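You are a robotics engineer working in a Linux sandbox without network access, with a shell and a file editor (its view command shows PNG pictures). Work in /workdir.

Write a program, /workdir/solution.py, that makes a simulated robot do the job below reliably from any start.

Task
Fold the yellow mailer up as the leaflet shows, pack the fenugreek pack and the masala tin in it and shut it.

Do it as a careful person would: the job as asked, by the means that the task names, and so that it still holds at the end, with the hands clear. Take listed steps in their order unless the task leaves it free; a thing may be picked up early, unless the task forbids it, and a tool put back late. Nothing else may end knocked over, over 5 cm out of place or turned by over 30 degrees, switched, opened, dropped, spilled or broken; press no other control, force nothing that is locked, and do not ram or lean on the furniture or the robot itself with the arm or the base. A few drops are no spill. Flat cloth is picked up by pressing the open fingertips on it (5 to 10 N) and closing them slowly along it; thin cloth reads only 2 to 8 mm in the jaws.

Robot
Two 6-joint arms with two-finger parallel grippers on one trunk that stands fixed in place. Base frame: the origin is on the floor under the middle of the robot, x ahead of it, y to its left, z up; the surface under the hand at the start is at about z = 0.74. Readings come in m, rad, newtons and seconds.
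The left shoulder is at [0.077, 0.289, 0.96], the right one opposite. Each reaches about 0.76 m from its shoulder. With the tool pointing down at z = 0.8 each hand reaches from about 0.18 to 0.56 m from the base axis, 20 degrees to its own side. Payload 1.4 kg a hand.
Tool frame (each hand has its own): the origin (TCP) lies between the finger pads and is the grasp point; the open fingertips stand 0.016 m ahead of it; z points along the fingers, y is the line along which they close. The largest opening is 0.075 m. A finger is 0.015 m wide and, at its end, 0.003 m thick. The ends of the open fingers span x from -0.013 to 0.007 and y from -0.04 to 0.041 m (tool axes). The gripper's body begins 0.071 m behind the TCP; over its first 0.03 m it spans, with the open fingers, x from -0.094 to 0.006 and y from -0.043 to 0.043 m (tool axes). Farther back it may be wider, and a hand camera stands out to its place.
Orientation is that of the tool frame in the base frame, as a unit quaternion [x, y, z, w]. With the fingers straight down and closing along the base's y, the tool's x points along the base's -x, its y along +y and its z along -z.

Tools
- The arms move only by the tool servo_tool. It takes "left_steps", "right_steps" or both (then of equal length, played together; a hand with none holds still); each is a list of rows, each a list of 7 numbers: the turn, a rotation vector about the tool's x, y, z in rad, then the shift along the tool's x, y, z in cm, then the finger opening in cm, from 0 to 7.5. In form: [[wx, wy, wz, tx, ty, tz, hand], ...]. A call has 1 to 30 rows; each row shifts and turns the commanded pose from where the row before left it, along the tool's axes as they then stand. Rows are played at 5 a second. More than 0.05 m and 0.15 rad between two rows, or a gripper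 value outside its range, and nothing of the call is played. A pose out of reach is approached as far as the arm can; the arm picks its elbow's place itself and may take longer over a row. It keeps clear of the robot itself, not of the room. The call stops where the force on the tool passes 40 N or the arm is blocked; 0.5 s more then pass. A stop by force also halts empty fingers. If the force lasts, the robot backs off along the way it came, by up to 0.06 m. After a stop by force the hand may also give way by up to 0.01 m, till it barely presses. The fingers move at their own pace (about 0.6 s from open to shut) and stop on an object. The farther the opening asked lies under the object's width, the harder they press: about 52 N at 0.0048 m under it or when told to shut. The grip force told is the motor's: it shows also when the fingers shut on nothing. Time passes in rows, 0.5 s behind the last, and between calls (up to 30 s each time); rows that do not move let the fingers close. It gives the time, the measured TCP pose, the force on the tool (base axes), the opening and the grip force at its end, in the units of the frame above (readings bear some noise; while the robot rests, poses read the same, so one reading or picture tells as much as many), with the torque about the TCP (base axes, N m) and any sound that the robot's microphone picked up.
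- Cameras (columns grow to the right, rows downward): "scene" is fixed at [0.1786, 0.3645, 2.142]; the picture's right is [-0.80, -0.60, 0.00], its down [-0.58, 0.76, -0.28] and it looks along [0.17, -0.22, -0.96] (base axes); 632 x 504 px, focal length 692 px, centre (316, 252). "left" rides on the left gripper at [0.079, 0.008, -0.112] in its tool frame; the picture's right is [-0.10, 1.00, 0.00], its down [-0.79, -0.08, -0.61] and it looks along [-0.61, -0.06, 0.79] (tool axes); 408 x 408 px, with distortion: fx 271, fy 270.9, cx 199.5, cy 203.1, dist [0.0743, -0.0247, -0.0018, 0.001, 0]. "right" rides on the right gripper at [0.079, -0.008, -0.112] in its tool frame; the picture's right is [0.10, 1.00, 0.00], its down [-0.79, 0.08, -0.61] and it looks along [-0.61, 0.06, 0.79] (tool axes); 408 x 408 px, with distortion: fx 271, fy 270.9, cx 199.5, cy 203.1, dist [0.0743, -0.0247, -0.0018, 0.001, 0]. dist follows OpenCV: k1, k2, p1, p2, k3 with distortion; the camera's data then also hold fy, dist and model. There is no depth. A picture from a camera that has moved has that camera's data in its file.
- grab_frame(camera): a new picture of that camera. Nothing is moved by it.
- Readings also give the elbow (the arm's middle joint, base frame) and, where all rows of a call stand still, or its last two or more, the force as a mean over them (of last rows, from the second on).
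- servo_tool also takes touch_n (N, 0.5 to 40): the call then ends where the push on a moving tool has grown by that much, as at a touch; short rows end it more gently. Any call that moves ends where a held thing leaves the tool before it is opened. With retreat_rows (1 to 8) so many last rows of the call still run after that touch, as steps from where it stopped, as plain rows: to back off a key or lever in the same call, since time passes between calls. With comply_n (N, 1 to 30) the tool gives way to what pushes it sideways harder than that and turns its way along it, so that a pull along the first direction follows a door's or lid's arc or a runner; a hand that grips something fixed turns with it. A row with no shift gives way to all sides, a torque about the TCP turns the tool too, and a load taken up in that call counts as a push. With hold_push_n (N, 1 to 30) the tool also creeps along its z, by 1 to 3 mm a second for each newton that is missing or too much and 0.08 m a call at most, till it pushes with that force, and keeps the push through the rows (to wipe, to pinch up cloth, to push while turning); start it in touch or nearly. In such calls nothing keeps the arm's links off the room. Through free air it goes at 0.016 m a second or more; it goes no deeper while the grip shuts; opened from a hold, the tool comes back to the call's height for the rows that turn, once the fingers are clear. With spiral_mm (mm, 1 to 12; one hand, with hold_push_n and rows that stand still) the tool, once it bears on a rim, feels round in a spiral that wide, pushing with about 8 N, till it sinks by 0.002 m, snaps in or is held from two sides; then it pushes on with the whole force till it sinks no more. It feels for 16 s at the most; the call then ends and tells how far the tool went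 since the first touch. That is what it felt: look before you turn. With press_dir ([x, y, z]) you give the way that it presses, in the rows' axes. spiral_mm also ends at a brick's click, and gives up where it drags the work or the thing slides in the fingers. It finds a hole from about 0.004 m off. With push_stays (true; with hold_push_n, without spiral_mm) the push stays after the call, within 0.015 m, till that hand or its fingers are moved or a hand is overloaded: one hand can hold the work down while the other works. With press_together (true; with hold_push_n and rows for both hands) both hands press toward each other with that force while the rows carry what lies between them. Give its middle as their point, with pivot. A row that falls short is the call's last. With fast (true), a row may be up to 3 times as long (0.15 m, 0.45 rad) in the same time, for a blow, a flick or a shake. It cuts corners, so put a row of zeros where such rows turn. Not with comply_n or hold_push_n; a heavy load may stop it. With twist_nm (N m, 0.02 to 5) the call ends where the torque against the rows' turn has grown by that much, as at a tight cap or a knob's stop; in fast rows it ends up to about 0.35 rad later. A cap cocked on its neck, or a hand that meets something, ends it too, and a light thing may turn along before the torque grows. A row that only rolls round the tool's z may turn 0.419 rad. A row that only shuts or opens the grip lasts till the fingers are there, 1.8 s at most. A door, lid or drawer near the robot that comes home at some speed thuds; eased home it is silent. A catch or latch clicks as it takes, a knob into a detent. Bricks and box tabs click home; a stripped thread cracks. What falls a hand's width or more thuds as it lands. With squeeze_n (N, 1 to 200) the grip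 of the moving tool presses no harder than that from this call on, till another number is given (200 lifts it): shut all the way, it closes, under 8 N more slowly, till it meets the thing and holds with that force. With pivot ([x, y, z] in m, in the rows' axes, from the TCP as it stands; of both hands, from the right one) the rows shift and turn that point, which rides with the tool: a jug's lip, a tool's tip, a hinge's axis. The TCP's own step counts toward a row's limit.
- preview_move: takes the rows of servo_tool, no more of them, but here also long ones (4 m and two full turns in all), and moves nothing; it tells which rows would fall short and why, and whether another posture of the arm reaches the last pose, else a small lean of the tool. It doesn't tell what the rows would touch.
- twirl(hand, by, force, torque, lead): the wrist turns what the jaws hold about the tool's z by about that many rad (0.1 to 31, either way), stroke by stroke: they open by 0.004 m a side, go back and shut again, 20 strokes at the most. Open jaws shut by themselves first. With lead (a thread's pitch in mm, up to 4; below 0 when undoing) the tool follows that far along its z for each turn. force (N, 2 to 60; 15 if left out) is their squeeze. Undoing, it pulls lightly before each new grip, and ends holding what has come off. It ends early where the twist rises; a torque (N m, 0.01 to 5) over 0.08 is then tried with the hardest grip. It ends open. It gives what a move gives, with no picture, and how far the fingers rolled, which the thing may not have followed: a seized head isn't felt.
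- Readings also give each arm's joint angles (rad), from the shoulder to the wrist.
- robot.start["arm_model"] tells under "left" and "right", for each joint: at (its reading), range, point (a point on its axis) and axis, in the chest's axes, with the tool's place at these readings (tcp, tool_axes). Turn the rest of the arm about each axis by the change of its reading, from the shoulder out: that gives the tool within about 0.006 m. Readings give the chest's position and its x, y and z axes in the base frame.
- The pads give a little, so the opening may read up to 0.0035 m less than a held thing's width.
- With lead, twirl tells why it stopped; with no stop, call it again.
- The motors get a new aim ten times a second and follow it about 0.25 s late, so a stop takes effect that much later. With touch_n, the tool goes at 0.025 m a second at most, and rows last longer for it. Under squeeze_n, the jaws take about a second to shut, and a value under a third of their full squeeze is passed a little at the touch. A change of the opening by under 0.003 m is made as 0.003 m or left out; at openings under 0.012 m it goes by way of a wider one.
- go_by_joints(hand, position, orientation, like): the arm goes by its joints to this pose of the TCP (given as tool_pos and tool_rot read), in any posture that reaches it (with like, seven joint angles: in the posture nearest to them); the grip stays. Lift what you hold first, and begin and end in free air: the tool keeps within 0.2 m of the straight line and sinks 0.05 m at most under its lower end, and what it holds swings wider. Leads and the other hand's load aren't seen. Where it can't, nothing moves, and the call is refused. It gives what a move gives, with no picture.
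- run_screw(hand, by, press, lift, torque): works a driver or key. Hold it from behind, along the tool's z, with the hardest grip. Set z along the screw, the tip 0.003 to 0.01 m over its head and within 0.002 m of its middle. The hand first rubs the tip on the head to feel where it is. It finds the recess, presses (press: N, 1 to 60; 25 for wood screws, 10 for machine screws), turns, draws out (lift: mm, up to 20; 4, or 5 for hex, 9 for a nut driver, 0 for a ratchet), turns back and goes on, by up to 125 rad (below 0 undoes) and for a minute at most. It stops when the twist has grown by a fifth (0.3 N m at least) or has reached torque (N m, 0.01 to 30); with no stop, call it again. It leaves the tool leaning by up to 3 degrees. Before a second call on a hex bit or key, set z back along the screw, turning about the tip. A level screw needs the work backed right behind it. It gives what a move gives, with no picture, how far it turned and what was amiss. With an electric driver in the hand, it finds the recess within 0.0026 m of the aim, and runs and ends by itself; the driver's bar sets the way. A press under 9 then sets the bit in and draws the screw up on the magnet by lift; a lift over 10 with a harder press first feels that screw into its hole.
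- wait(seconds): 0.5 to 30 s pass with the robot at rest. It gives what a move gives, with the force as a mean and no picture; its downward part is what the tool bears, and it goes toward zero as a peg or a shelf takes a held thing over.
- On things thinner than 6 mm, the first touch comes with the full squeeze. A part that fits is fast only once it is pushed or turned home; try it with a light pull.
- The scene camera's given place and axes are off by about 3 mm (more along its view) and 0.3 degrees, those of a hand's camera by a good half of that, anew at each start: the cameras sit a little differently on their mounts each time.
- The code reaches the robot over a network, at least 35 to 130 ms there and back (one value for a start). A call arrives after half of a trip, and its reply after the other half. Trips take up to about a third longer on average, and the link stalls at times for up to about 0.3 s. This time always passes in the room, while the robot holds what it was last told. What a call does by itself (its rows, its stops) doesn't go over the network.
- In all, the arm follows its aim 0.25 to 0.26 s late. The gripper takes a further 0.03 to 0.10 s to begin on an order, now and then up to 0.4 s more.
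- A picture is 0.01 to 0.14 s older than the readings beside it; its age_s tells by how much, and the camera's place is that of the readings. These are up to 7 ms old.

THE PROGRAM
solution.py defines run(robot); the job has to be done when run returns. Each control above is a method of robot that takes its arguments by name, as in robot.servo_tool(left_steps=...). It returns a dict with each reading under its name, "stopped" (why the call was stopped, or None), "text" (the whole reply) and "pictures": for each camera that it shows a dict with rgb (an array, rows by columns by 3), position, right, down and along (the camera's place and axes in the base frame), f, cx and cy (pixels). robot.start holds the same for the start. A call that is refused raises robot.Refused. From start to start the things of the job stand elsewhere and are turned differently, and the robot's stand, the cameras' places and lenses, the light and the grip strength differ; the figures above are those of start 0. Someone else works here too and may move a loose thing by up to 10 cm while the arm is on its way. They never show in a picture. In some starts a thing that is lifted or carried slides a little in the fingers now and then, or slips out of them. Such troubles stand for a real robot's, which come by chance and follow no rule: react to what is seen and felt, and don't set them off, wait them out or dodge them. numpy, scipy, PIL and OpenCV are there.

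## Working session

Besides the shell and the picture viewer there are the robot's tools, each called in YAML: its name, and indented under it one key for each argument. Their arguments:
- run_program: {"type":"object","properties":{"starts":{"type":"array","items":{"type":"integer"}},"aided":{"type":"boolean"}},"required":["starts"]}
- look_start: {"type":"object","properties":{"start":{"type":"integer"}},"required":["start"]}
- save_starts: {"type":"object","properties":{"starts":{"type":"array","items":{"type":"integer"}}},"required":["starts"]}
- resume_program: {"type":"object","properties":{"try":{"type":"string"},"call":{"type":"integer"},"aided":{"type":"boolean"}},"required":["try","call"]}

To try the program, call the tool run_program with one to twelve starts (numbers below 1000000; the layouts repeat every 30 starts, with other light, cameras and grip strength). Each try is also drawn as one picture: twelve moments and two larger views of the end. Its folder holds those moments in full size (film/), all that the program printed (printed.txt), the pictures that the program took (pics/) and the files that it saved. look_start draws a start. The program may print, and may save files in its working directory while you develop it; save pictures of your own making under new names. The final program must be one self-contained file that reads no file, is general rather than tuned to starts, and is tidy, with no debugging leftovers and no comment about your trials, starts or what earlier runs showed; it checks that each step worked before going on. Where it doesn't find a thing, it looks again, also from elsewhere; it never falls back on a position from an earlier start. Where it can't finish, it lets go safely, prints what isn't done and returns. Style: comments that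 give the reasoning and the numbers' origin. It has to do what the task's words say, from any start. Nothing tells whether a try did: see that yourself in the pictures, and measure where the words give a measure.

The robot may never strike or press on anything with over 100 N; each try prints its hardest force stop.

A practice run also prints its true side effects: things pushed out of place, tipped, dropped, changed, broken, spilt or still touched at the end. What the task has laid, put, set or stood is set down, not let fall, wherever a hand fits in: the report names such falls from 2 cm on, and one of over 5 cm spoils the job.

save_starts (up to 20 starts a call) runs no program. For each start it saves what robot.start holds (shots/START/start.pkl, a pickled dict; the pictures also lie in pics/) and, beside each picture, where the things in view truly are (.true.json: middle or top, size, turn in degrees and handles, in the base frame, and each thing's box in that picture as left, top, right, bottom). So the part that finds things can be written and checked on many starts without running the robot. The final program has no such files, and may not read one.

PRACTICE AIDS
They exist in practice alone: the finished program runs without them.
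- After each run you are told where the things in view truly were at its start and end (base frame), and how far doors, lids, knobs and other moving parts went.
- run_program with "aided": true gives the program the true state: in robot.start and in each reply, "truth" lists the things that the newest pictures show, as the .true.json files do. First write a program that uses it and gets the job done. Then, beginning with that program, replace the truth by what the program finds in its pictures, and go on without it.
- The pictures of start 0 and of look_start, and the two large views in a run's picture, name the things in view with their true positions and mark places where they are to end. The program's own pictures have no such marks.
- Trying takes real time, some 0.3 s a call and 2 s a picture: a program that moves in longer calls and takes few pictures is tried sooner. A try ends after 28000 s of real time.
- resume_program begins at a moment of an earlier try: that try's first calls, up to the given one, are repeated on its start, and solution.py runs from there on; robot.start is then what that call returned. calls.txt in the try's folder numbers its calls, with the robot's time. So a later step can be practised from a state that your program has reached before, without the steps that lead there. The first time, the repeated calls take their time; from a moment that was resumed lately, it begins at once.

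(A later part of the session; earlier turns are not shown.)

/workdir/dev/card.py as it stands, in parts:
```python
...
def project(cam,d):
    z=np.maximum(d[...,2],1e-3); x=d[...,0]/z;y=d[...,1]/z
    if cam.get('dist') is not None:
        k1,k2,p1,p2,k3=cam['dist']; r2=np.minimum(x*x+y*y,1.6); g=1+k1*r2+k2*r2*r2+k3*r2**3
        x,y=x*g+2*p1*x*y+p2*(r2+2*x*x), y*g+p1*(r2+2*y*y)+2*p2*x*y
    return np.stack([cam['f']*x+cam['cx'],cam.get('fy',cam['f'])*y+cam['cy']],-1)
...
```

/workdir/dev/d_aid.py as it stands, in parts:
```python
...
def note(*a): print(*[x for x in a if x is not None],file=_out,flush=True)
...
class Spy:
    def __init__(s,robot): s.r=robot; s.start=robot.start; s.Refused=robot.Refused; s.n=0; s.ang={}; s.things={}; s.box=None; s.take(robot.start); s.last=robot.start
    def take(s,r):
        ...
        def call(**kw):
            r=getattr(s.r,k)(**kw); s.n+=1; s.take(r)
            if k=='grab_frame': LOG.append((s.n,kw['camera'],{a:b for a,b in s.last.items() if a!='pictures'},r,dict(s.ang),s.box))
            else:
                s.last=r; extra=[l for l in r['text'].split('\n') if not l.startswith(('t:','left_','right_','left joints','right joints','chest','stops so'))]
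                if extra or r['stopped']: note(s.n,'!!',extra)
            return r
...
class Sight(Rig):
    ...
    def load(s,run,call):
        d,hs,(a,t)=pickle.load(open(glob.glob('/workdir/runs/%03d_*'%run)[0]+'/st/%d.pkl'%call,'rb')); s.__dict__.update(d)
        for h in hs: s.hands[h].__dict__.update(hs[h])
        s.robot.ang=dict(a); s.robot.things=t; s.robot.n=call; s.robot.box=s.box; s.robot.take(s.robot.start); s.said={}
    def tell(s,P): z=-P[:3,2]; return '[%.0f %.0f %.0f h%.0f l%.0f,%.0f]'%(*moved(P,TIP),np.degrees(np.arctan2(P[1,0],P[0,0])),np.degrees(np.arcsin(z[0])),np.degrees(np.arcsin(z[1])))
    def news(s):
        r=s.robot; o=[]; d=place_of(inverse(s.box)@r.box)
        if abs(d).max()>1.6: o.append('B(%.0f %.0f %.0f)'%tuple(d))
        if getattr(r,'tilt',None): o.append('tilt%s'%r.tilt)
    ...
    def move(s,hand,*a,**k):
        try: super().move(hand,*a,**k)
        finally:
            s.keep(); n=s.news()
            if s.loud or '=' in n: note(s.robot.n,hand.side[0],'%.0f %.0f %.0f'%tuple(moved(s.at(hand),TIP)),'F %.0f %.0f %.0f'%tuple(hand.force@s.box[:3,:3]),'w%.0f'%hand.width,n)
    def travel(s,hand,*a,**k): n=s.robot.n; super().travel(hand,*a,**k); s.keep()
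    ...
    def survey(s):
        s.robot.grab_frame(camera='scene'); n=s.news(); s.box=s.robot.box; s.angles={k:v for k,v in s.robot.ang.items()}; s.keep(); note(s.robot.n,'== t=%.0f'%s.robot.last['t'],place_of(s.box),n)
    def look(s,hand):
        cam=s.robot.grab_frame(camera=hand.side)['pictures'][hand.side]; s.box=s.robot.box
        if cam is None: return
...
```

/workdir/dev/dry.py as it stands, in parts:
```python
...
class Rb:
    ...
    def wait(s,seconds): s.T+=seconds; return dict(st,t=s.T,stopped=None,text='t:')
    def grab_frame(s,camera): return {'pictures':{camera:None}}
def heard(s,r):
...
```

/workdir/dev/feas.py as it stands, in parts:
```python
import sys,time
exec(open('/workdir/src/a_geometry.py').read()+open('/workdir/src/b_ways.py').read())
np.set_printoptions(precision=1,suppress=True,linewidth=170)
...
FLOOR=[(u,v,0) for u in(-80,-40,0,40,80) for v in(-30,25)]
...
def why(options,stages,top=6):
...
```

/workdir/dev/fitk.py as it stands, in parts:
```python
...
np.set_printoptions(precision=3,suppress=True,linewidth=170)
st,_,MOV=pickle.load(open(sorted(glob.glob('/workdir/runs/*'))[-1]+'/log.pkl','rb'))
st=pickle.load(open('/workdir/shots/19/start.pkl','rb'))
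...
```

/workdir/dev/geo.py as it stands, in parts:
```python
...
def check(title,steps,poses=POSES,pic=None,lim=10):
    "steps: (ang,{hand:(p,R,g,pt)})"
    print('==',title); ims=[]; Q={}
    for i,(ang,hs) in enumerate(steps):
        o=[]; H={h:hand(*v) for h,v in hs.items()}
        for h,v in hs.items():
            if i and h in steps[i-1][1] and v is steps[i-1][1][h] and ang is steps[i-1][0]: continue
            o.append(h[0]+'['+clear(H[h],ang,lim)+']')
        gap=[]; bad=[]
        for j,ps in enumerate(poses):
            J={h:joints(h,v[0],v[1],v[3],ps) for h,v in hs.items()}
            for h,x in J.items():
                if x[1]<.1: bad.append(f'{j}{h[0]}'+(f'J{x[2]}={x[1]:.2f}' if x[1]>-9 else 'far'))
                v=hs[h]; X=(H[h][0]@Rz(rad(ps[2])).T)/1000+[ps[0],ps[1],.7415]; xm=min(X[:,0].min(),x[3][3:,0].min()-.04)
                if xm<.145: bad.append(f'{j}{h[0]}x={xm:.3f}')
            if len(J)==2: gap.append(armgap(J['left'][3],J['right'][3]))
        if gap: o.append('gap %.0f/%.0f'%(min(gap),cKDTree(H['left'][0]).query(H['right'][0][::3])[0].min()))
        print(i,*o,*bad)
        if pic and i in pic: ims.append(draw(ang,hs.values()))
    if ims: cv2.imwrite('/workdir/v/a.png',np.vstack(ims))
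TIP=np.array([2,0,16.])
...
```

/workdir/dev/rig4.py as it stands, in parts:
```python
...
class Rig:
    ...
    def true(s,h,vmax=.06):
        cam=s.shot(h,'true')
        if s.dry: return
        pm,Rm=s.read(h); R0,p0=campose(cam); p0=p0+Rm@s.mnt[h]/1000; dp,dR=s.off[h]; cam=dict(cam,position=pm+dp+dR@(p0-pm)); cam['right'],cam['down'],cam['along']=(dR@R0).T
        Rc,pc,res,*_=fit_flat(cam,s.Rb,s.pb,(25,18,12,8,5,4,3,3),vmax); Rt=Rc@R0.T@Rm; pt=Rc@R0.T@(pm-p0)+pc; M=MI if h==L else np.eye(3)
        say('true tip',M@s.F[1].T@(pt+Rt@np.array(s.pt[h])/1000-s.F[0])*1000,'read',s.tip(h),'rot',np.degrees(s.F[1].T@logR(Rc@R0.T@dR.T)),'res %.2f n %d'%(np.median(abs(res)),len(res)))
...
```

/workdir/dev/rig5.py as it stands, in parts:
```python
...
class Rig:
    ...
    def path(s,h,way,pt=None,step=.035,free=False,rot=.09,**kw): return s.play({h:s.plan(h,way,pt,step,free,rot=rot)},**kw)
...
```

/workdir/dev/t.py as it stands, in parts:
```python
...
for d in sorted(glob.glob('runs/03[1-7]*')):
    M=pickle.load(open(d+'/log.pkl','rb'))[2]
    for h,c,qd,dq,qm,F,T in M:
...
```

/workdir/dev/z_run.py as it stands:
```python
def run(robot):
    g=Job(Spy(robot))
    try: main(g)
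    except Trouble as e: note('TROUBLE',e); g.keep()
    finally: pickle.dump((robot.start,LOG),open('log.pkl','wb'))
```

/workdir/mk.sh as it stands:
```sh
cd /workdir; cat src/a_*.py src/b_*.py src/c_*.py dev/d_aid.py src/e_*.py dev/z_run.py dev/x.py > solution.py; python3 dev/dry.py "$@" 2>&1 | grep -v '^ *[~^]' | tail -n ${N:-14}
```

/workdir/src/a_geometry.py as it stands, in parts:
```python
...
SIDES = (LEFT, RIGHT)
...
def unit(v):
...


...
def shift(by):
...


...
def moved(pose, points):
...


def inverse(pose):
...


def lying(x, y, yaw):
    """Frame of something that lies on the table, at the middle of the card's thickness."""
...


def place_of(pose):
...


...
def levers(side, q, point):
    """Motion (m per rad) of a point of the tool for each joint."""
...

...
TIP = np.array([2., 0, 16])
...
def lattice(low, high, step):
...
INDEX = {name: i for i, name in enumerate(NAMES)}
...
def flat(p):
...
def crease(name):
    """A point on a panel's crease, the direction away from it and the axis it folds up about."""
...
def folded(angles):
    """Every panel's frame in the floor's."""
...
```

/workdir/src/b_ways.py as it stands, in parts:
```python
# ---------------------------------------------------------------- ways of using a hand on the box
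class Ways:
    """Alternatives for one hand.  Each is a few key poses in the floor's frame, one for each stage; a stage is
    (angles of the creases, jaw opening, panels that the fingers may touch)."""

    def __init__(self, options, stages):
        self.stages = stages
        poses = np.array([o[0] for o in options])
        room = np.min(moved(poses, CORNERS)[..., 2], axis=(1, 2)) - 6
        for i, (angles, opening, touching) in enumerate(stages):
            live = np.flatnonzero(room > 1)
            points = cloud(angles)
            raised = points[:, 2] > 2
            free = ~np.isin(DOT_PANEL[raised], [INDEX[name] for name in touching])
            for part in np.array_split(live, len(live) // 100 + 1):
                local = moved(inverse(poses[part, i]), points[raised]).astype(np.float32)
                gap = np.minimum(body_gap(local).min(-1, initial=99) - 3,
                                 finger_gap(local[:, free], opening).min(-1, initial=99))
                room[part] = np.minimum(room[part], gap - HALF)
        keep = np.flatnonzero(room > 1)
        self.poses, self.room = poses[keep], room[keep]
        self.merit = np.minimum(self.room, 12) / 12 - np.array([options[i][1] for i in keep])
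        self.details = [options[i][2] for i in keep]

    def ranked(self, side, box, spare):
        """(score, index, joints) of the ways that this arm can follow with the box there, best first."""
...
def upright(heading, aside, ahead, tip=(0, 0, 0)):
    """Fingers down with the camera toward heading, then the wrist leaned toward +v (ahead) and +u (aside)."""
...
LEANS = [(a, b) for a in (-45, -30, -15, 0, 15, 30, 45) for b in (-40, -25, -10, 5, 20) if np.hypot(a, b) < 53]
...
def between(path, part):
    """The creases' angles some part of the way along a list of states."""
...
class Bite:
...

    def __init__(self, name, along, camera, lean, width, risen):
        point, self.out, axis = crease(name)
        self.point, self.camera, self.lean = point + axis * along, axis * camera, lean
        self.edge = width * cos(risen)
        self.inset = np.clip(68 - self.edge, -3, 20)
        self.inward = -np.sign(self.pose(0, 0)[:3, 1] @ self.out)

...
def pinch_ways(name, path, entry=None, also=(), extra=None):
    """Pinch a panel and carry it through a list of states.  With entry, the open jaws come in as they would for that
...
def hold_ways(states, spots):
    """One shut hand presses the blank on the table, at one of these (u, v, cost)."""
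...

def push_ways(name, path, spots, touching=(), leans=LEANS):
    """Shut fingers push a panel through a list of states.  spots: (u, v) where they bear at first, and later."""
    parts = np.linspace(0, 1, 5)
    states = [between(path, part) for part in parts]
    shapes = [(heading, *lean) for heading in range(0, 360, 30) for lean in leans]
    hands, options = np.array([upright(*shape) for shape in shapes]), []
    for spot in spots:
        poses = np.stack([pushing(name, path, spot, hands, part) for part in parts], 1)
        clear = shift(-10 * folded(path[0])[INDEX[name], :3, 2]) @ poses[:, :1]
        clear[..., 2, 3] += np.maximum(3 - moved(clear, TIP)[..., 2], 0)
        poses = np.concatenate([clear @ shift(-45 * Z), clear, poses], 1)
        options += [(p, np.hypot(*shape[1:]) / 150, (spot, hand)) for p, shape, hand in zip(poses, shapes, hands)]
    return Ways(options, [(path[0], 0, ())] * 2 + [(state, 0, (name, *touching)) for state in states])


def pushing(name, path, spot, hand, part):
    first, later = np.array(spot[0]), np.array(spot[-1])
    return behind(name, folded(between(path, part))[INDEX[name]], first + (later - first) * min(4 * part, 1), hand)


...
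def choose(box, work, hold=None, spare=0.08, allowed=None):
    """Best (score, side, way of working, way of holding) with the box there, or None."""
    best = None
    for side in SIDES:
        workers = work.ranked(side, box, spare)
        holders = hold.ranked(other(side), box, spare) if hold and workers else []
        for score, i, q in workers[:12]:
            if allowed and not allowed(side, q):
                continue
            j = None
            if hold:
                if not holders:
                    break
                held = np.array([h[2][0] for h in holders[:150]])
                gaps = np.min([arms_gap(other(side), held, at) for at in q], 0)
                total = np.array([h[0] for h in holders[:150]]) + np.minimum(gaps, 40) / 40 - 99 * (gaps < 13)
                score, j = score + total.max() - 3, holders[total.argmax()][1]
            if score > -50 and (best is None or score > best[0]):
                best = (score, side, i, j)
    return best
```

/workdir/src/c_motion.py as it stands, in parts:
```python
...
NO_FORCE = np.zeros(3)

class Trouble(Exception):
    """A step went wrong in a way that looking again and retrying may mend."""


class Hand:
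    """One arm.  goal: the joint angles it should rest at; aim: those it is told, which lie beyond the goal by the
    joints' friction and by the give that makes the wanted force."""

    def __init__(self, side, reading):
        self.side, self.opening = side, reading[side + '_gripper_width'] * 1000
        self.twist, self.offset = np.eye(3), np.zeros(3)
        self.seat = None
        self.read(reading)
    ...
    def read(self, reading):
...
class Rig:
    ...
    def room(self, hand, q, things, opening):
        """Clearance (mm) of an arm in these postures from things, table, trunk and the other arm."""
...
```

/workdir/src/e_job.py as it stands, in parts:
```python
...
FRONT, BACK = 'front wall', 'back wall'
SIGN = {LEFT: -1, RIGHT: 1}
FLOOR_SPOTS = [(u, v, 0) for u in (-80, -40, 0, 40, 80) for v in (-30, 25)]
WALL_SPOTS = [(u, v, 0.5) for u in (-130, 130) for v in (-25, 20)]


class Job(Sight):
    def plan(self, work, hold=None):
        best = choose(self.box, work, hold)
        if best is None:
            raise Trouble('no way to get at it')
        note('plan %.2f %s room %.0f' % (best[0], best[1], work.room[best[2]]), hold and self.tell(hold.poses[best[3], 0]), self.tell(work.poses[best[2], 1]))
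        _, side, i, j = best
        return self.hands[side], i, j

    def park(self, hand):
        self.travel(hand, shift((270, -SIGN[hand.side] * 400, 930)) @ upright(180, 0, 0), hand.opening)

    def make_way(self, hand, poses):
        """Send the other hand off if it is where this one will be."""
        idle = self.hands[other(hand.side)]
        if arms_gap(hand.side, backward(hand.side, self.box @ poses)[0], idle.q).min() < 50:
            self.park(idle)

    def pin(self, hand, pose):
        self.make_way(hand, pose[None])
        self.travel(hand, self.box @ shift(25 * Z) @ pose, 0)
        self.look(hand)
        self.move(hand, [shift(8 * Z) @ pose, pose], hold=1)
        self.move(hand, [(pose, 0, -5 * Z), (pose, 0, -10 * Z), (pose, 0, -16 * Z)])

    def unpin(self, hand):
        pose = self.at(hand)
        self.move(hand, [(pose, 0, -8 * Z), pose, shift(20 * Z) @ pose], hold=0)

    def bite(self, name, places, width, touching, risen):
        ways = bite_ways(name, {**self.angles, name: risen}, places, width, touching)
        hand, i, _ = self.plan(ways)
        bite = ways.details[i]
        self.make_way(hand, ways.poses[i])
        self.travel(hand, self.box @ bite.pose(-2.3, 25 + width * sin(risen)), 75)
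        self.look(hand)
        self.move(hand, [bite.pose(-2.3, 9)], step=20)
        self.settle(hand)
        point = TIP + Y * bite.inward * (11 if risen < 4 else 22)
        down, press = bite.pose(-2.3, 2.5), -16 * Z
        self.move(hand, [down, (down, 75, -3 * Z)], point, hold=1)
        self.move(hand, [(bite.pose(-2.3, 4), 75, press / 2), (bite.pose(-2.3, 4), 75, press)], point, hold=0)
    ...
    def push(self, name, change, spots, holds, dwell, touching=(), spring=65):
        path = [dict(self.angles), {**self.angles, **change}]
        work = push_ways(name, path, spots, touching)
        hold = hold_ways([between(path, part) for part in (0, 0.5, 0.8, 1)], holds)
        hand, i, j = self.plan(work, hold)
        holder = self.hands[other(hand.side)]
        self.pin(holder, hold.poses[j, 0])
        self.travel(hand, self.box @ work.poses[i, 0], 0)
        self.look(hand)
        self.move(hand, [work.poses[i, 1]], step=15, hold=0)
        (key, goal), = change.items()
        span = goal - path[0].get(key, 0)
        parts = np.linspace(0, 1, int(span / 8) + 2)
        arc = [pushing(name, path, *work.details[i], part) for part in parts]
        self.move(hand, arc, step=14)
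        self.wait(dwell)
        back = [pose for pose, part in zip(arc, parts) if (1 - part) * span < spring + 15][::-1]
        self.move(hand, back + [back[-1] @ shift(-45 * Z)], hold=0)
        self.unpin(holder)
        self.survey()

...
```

```bash
cd /workdir; cat > dev/show.py <<'EOF'
import sys,pickle,glob,cv2,numpy as np
# usage: show.py run call... [-c x0,y0,x1,y1] [-s scale] [-n cols]
a=sys.argv[1:]; crop=None; sc=1; nc=4
for f in ('-c','-s','-n'):
    if f in a:
        i=a.index(f); v=a[i+1]; del a[i:i+2]
        if f=='-c': crop=list(map(int,v.split(',')))
        if f=='-s': sc=float(v)
        if f=='-n': nc=int(v)
d=sorted(glob.glob('/workdir/runs/*'))[-1] if a[0]=='-' else sorted(glob.glob(f'/workdir/runs/{a[0].zfill(3)}*'))[0]
LOG=pickle.load(open(d+'/log.pkl','rb'))[1]; ims=[]
for n,c,rd,r,ang,box,*_ in LOG:
    if len(a)>1 and str(n) not in a[1:]: continue
    cam=r['pictures'][c]; im=cam['rgb'][...,::-1]
    if c=='scene':
        sys.path.insert(0,'/workdir'); from util import project
        p=box[:3,3]/1000 if box is not None else np.array([.38,.1,.74]); q=project(cam,p+[.03,0,.03]); f=cam['f']/np.linalg.norm(p-cam['position'])
        k=408/(f*.56); im=cv2.warpAffine(im,np.array([[k,0,204-k*q[0]],[0,k,204-k*q[1]]]),(408,408),flags=cv2.INTER_CUBIC)
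    if crop: im=im[crop[1]:crop[3],crop[0]:crop[2]]
    im=cv2.resize(im,None,fx=sc,fy=sc,interpolation=cv2.INTER_CUBIC); im=(255*(im/255.)**.8).astype(np.uint8)
    cv2.putText(im,f'{n} {c[0]}',(4,16),0,.55,(0,0,255),2); ims.append(im)
while len(ims)%nc and len(ims)>nc: ims.append(ims[0]*0)
cv2.imwrite('/workdir/v/a.png',np.vstack([np.hstack(ims[k:k+nc]) for k in range(0,len(ims),nc)]))
EOF
python3 dev/show.py - 140 151 -s 1.4; ls runs/049_start19/film
```

```text
00_138s.png
01_158s.png
02_179s.png
03_190s.png
04_252s.png
05_266s.png
06_293s.png
07_318s.png
08_348s.png
09_352s.png
10_377s.png
11_400s.png
```

View /workdir/v/a.png

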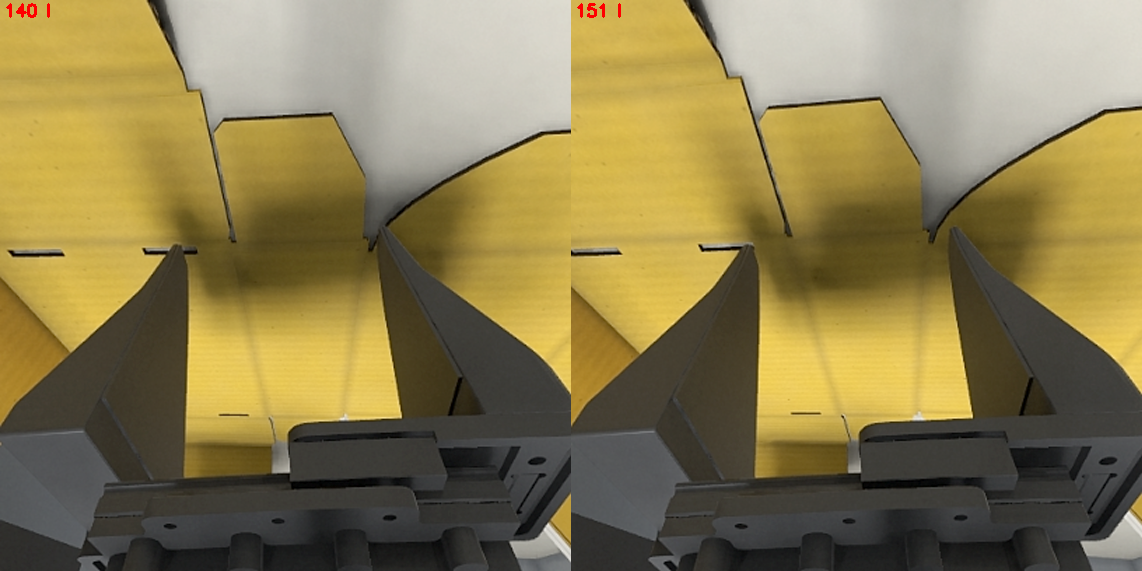

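```bash
cd /workdir && python3 - <<'EOF'
s=open('src/e_job.py').read()
a=s.index('    def plan('); b=s.index('    def park(')
s=s[:a]+'''    def plan(self, work, hold=None):
        """Choose hand and ways.  Where the box lies badly for all of them, it is first drawn to a better place."""
        for attempt in range(3):
            best = choose(self.box, work, hold)
            if attempt == 2 or (best and best[0] > work.merit.max() + (hold.merit.max() - 1 if hold else 0) + 0.35):
                break
            place = self.better_place(work, hold, best[0] + 0.2 if best else -9)
            if place is None:
                break
            self.drag(place)
        if best is None:
            raise Trouble('no way to get at it')
        note('plan %.2f %s room %.0f' % (best[0], best[1], work.room[best[2]]), hold and self.tell(hold.poses[best[3], 0]), self.tell(work.poses[best[2], 1]))
        _, side, i, j = best
        return self.hands[side], i, j

    def better_place(self, work, hold, least):
        here = place_of(self.box)
        toll = (np.linalg.norm((PLACES - here) * (1, 1, 3), axis=1) + np.linalg.norm((PLACES - HOME) * (1, 1, 3), axis=1)) / 500
        most = work.merit.max() + 1 + (hold.merit.max() - 1 if hold else 0)
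        best, worth = None, -9
        for i in np.argsort(toll):
            if most - toll[i] < worth:
                break
            if self.fits(PLACES[i]):
                found = choose(lying(*PLACES[i]), work, hold, 0.13)
                if found and found[0] > least and found[0] - toll[i] > worth:
                    best, worth = PLACES[i], found[0] - toll[i]
        return best

    def drag(self, place):
        """Draw the blank over the table by its front wall."""
        note('drag', place_of(self.box), place)
        ways = pinch_ways(FRONT, [self.angles, self.angles])
        for share in (1, 0.6, 0.3):
            goal = place_of(self.box) + (place - place_of(self.box)) * share
            found = []
            for side in SIDES:
                there = {i: (score, q) for score, i, q in ways.ranked(side, lying(*goal), 0.08)}
                found += [(score + there[i][0], side, i) for score, i, q in ways.ranked(side, self.box, 0.08)
                          if i in there and abs(q - there[i][1]).max() < 2]
            if found:
                break
        else:
            raise Trouble('no way to draw the blank along')
        _, side, i = max(found)
        hand, poses = self.hands[side], ways.poses[i]
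        self.make_way(hand, np.array([poses[1], inverse(self.box) @ lying(*goal) @ poses[1]]))
        self.travel(hand, self.box @ poses[0], 44)
        self.look(hand)
        self.pinch(hand, poses[1], poses[2])
        steps = [inverse(self.box) @ lying(*p) for p in np.linspace(place_of(self.box), goal, 4)]
        self.move(hand, [step @ poses[2] for step in steps], step=16, swing=0.06)
        self.box = lying(*goal)
        self.let_go(hand, poses[2])
        self.survey()

    def pinch(self, hand, near, held, force=NO_FORCE):
        self.move(hand, [near], step=15, hold=1)
        self.move(hand, [(near, 16), (held, 0, force)], step=5, hold=4, squeeze_n=40)
        if hand.width < 1:
            raise Trouble('the jaws shut on nothing')

    def let_go(self, hand, pose):
        self.move(hand, [(pose, 40)] * 4 + [pose @ shift(-45 * Z)], hold=0)

'''+s[b:]
s=s.replace("\n\nclass Job","PLACES = lattice((315, -40, -118), (435, 320, -58), 1) if False else np.array([(x, y, yaw) for x in range(315, 440, 15) for y in range(-40, 330, 40) for yaw in range(-118, -57, 12)], float)\nHOME = np.array([365, 80, -84])\n\n\nclass Job",1).replace("lattice((315, -40, -118), (435, 320, -58), 1) if False else ","")
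open('src/e_job.py','w').write(s)
s=open('src/b_ways.py').read()
s=s.replace("workers[:12]","workers[:8]").replace("holders[:150]","holders[:100]")
open('src/b_ways.py','w').write(s)
s=open('dev/d_aid.py').read()
s+='''    def fits(s,p): return 315<=p[0]<=405 and p[1]>=0
    def play(s,hand,rows,*a,**k):
        super().play(hand,rows,*a,**k)
        if getattr(s,'hist',None) is not None: s.hist.append(((hand.goal-hand.q)@levers(hand.side,hand.q,TIP)@s.box[:3,:3]*1000).round().astype(int).tolist())
    def settle(s,hand,*a,**k):
        s.hist=[((hand.goal-hand.q)@levers(hand.side,hand.q,TIP)@s.box[:3,:3]*1000).round().astype(int).tolist()]; super().settle(hand,*a,**k)
        if len(s.hist)>2: note(s.robot.n,'settle',str(s.hist).replace(' ',''))
        s.hist=None
'''
s=s.replace("s.robot.grab_frame(camera='scene'); n=s.news(); s.box=s.robot.box;","s.robot.grab_frame(camera='scene')\n        if getattr(s,'dry',0): s.robot.box=s.box; s.robot.ang.update(s.angles)\n        n=s.news(); s.box=s.robot.box;")
open('dev/d_aid.py','w').write(s)
EOF
cat > dev/x.py <<'EOF'
def expect(g,**k):
    if getattr(g,'dry',0): g.angles.update({a.replace('_',' '):v for a,v in k.items()}); g.robot.ang.update(g.angles)
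def main(g):
    g.load(49,138); g.loud=False; n='left wing'
    for i in range(3):
        if g.angles.get(n,0)>20: break
        g.bite(n,(-190,-205),54,(n,),g.angles.get(n,0)); expect(g,left_wing=15+12*i)
    g.loud=True
    g.push(n,{BACK:100},[((-128,198),(-108,198))],FLOOR_SPOTS,1,('lid',),55); expect(g,back_wall=45)
    g.push(n,{BACK:140},[((-112,198),)],FLOOR_SPOTS+WALL_SPOTS,30,('lid',)); expect(g,back_wall=80)
    for side in SIDES:
        for w,v in(('front',-92),('back',92)):
            n=f'{side} {w} ear'; g.push(n,{n:140},[((SIGN[side]*142,v),)],FLOOR_SPOTS,10); expect(g,**{n:78})
EOF
python3 -c "
exec(open('/workdir/src/a_geometry.py').read()); print(crease('left wing'),crease('right wing'))"; N=30 sh mk.sh
```

```text
(array([-92.,   0.,   0.]), array([-1.,  0.,  0.]), array([ 0.,  1., -0.])) (array([92.,  0.,  0.]), array([1., 0., 0.]), array([ 0., -1.,  0.]))
TROUBLE no way to get at it 0 s sim, 0 s cpu
```

```bash
cd /workdir && python3 - <<'EOF'
s=open('src/b_ways.py').read()
s=s.replace("def __init__(self, name, along, camera, lean, width, risen):\n        point, self.out, axis = crease(name)\n        self.point, self.camera, self.lean = point + axis * along, axis * camera, lean",
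"def __init__(self, name, along, camera, lean, width, risen):\n        point, self.out, axis = crease(name)\n        self.point, self.camera, self.lean = point + abs(axis) * along, axis * camera, lean")
open('src/b_ways.py','w').write(s)
EOF
sed -i 's/(-190,-205)/(191,205)/' dev/x.py; N=30 sh mk.sh
```

```text
Traceback (most recent call last):
  File "/workdir/dev/dry.py", line 14, in <module>
    try: G['main'](g); ok='dry ok'
  File "/workdir/solution.py", line 944, in main
    g.push(n,{BACK:140},[((-112,198),)],FLOOR_SPOTS+WALL_SPOTS,30,('lid',)); expect(g,back_wall=80)
  File "/workdir/solution.py", line 898, in push
    hand, i, j = self.plan(work, hold)
  File "/workdir/solution.py", line 791, in plan
    place = self.better_place(work, hold, best[0] + 0.2 if best else -9)
  File "/workdir/solution.py", line 804, in better_place
    most = work.merit.max() + 1 + (hold.merit.max() - 1 if hold else 0)
ValueError: zero-size array to reduction operation maximum which has no identity
```

```bash
cd /workdir/dev; cat > /tmp/t.py <<'EOF'
import sys; sys.path.insert(0,'/workdir/dev')
from feas import *
FW='front wall'; BW='back wall'; A={FW:79,'left wing':27,'left inner wall':27,'right inner wall':27}
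for hi in (140,135,130):
  P=[{**A,BW:45},{**A,BW:hi}]
  h=hold_ways([between(P,p) for p in(0,.5,.8,1)],FLOOR+[(u,v,0) for u in(-130,130,-145,145) for v in(-25,0,20)]); print(hi,'hold',len(h.room))
  for i in np.argsort(-h.room)[:6]: Q=h.poses[i,0]; print('  ',moved(Q,TIP),h.room[i].round(),np.degrees(np.arctan2(Q[1,0],Q[0,0])).round(),np.degrees(np.arcsin(-Q[:2,2])))
  w=push_ways('left wing',P,[((-112,198),)],('lid',)); print('work',len(w.room)); why(*w.raw,2)
EOF
python3 /tmp/t.py | cut -c1-110 | grep -v '^ *\['
```

```text
140 hold 26
work 114
   15 9 35 30 32 46 19 (((-112, 198),), array([[  0.6,   0.5,   0.7, -11.8],
   10 9 30 32 36 42 25 (((-112, 198),), array([[  0.7,  -0.2,   0.7, -12.5],
135 hold 33
work 113
   15 9 35 30 31 43 25 (((-112, 198),), array([[  0.6,   0.5,   0.7, -11.8],
   10 9 30 32 35 41 33 (((-112, 198),), array([[  0.7,  -0.2,   0.7, -12.5],
130 hold 33
work 115
   15 9 35 31 29 42 33 (((-112, 198),), array([[  0.6,   0.5,   0.7, -11.8],
   10 9 30 32 34 40 37 (((-112, 198),), array([[  0.7,  -0.2,   0.7, -12.5],
```

```bash
cd /workdir/dev; sed -i "s/print('  ',moved/print('  h',moved/; s/; why(\*w.raw,2)//" /tmp/t.py; python3 /tmp/t.py | cut -c1-110
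```

```text
140 hold 26
  h [-145.   -25.     1.5] 6.0 61.0 [-29.9   5. ]
  h [-145.     0.     1.5] 6.0 -59.0 [-29.5 -10. ]
  h [-145.     0.     1.5] 5.0 61.0 [-29.9   5. ]
  h [145.  -25.    1.5] 4.0 -121.0 [ 29.5 -10. ]
  h [-145.     0.     1.5] 4.0 80.0 [-28.  20.]
  h [-145.     0.     1.5] 3.0 54.0 [-28.  20.]
work 114
135 hold 33
  h [145.    0.    1.5] 6.0 -121.0 [ 29.5 -10. ]
  h [-145.     0.     1.5] 6.0 -59.0 [-29.5 -10. ]
  h [-145.   -25.     1.5] 5.0 -59.0 [-29.5 -10. ]
  h [-145.   -25.     1.5] 4.0 61.0 [-29.9   5. ]
  h [-145.   -25.     1.5] 4.0 144.0 [-44.1 -10. ]
  h [-145.   -25.     1.5] 4.0 -27.0 [-13.6 -25. ]
work 113
130 hold 33
  h [145.    0.    1.5] 6.0 -121.0 [ 29.5 -10. ]
  h [-145.     0.     1.5] 5.0 -59.0 [-29.5 -10. ]
  h [-145.   -25.     1.5] 5.0 -59.0 [-29.5 -10. ]
  h [-145.    20.     1.5] 5.0 -59.0 [-29.5 -10. ]
  h [-145.    20.     1.5] 5.0 61.0 [-29.9   5. ]
  h [145.   20.    1.5] 5.0 119.0 [29.9  5. ]
work 115
```

```bash
cd /workdir && python3 - <<'EOF'
s=open('src/e_job.py').read()
s=s.replace("for u in (-130, 130) for v in (-25, 20)]","for u in (-152, 152) for v in (-25, 0, 20)]")
open('src/e_job.py','w').write(s)
s=open('src/b_ways.py').read()
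s=s.replace("        keep = np.flatnonzero(room > 1)\n","        keep = np.flatnonzero(room > 1)\n        if not len(keep):\n            raise Trouble('the card leaves no room for the hand')\n")
s=s.replace("class Ways:",'''class Trouble(Exception):
    """A step went wrong in a way that looking again and retrying may mend."""


class Ways:''')
open('src/b_ways.py','w').write(s)
s=open('src/c_motion.py').read()
a=s.index('class Trouble'); b=s.index('class Hand')
open('src/c_motion.py','w').write(s[:a]+s[b:])
s=open('dev/d_aid.py').read()
s=s.replace("if s.loud or '=' in n:","if (s.loud and not getattr(s,'dry',0)) or '=' in n:")
open('dev/d_aid.py','w').write(s)
EOF
N=30 sh mk.sh
```

```text
plan 1.63 left room 33 [-110 191 14 h-103 l16,-34]
141 l -115 191 7 F 0 0 -0 w75 tilt<function Spy.__getattr__.<locals>.call at 0x7ff36dac3880> FW=79 RIW=27 LIW=27
plan 1.63 left room 33 [-108 191 14 h-103 l16,-34]
152 l -114 191 7 F 0 0 -0 w75 tilt<function Spy.__getattr__.<locals>.call at 0x7ff36dac3880> LLW=15
plan 0.61 left room 4 [80 -30 2 h31 l15,5] [-154 198 3 h-30 l-0,-10]
163 r 80 -30 1 F -2 3 0 w3 tilt<function Spy.__getattr__.<locals>.call at 0x7ff36dac3880> LLW=27
plan 0.30 left room 9 [152 20 2 h-121 l29,-10] [-122 168 87 h-36 l-44,-10]
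176 r 152 20 2 F -2 3 0 w3 tilt<function Spy.__getattr__.<locals>.call at 0x7ff354949b20> BW=45
plan 1.58 left room 10 [80 -30 2 h-93 l15,-10] [-142 -85 27 h180 l-15,-10]
TROUBLE no free way for the right arm 120 s sim, 4 s cpu
```

```bash
cd /workdir && python3 - <<'EOF'
s=open('src/b_ways.py').read()
a=s.index('def push_ways'); b=s.index('def pushing')
s=s[:a]+'''def push_ways(name, path, spots, touching=()):
    """Shut fingers push a panel through a list of states.  spots: (u, v) where they bear at first, and later."""
    parts = np.linspace(0, 1, 5)
    states = [between(path, part) for part in parts]
    hands = np.array([upright(heading, *lean) for heading in range(0, 360, 30) for lean in LEANS])
    options = []
    for spot in spots:
        poses = np.stack([pushing(name, path, spot, hands, part) for part in parts], 1)
        # A finger that has to move along its own length towards the wrist would only slide off the edge.
        ways = [unit(np.subtract(*[moved(folded(between(path, part + d))[INDEX[name]], flat(spot[0]))
                                   for d in (0.01, 0)])) for part in parts]
        slip = -(hands[:, :3, 2] @ np.transpose(ways)).min(1)
        clear = shift(-10 * folded(path[0])[INDEX[name], :3, 2]) @ poses[:, :1]
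        poses = np.concatenate([clear, clear, poses], 1)
        sunk = np.maximum(3 - moved(poses, TIP)[..., 2], 0)
        poses[..., 2, 3] += sunk
        poses[:, 0] = poses[:, 0] @ shift(-45 * Z)
        cost = (1 + hands[:, 2, 2]) / 2 + np.maximum(slip - 0.3, 0)
        options += [(poses[i], cost[i], (spot, hands[i])) for i in np.flatnonzero((slip < 0.75) & (sunk[:, 2] < 6))]
    return Ways(options, [(path[0], 0, ())] + [(path[0], 0, (name,))] + [(state, 0, (name, *touching)) for state in states])


'''+s[b:]
s=s.replace("    def __init__(self, options, stages):\n        self.stages = stages\n        poses = np.array([o[0] for o in options])","    def __init__(self, options, stages):\n        self.stages = stages\n        poses = np.array([o[0] for o in options]).reshape(-1, len(stages), 4, 4)")
open('src/b_ways.py','w').write(s)
s=open('dev/d_aid.py').read()
s=s.replace("s.box=None; s.take","s.box=None; s.tilt=None; s.take")
open('dev/d_aid.py','w').write(s)
s=open('src/e_job.py').read()
s=s.replace("        self.move(hand, arc, step=14)\n","        arc = [shift(Z * max(3 - moved(pose, TIP)[2], 0)) @ pose for pose in arc]\n        self.move(hand, arc, step=14)\n")
open('src/e_job.py','w').write(s)
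EOF
N=30 sh mk.sh
```

```text
plan 1.63 left room 33 [-110 191 14 h-103 l16,-34]
141 l -115 191 7 F 0 0 -0 w75 FW=79 RIW=27 LIW=27
plan 1.63 left room 33 [-108 191 14 h-103 l16,-34]
152 l -114 191 7 F 0 0 -0 w75 LLW=15
plan 0.81 left room 17 [80 25 2 h0 l-0,-25] [-134 198 3 h-83 l-44,-10]
164 r 80 25 2 F -2 3 0 w3 LLW=27
plan 0.39 left room 18 [152 20 2 h-121 l29,-10] [-132 183 72 h180 l-44,-10]
176 r 152 20 2 F -2 3 0 w3 BW=45
plan 1.91 left room 17 [80 -30 2 h-90 l-0,-10] [-142 -89 26 h-30 l-15,-10]
189 r 80 -30 2 F -2 3 0 w3 BW=80
drag [391.  66. -87.] [375. 120. -94.]
202 r 77 -69 40 F -2 3 0 w44 LFE=78
plan 0.86 left room 4 [80 -30 2 h-93 l15,-10] [-142 100 24 h-0 l-14,-25]
plan 1.76 right room 14 [-40 -30 2 h-90 l-0,-10] [142 -89 26 h0 l45,5]
TROUBLE no free way for the left arm 212 s sim, 9 s cpu
```

```bash
cd /workdir; ls; wc -l src/*.py dev/*.py; cat mk.sh o.sh; cat dev/x.py
```

```text
dev
mk.sh
o.sh
pics
runs
shots
solution.py
src
start0
util.py
v
   265 src/a_geometry.py
   257 src/b_ways.py
   193 src/c_motion.py
   156 src/e_job.py
    39 dev/base0.py
    96 dev/card.py
    68 dev/d_aid.py
    16 dev/dry.py
    26 dev/e1.py
     9 dev/e2.py
    20 dev/e3.py
    39 dev/feas.py
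    30 dev/fitc.py
    24 dev/fitc2.py
    13 dev/fitc3.py
    14 dev/fitk.py
   140 dev/geo.py
    36 dev/kin0.py
    14 dev/lay.py
    28 dev/prim.py
    67 dev/rig1.py
    93 dev/rig2.py
   110 dev/rig3.py
   159 dev/rig4.py
   170 dev/rig5.py
    23 dev/show.py
    14 dev/t.py
    59 dev/vis0.py
    13 dev/x.py
     5 dev/z_run.py
  2196 total
cd /workdir; cat src/a_*.py src/b_*.py src/c_*.py dev/d_aid.py src/e_*.py dev/z_run.py dev/x.py > solution.py; python3 dev/dry.py "$@" 2>&1 | grep -v '^ *[~^]' | tail -n ${N:-14}
cat $(ls -d /workdir/runs/*|tail -1)/out.txt
def expect(g,**k):
    if getattr(g,'dry',0): g.angles.update({a.replace('_',' '):v for a,v in k.items()}); g.robot.ang.update(g.angles)
def main(g):
    g.load(49,138); g.loud=False; n='left wing'
    for i in range(3):
        if g.angles.get(n,0)>20: break
        g.bite(n,(191,205),54,(n,),g.angles.get(n,0)); expect(g,left_wing=15+12*i)
    g.loud=True
    g.push(n,{BACK:100},[((-128,198),(-108,198))],FLOOR_SPOTS,1,('lid',),55); expect(g,back_wall=45)
    g.push(n,{BACK:140},[((-112,198),)],FLOOR_SPOTS+WALL_SPOTS,30,('lid',)); expect(g,back_wall=80)
    for side in SIDES:
        for w,v in(('front',-92),('back',92)):
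            n=f'{side} {w} ear'; g.push(n,{n:140},[((SIGN[side]*142,v),)],FLOOR_SPOTS,10); expect(g,**{n:78})
```

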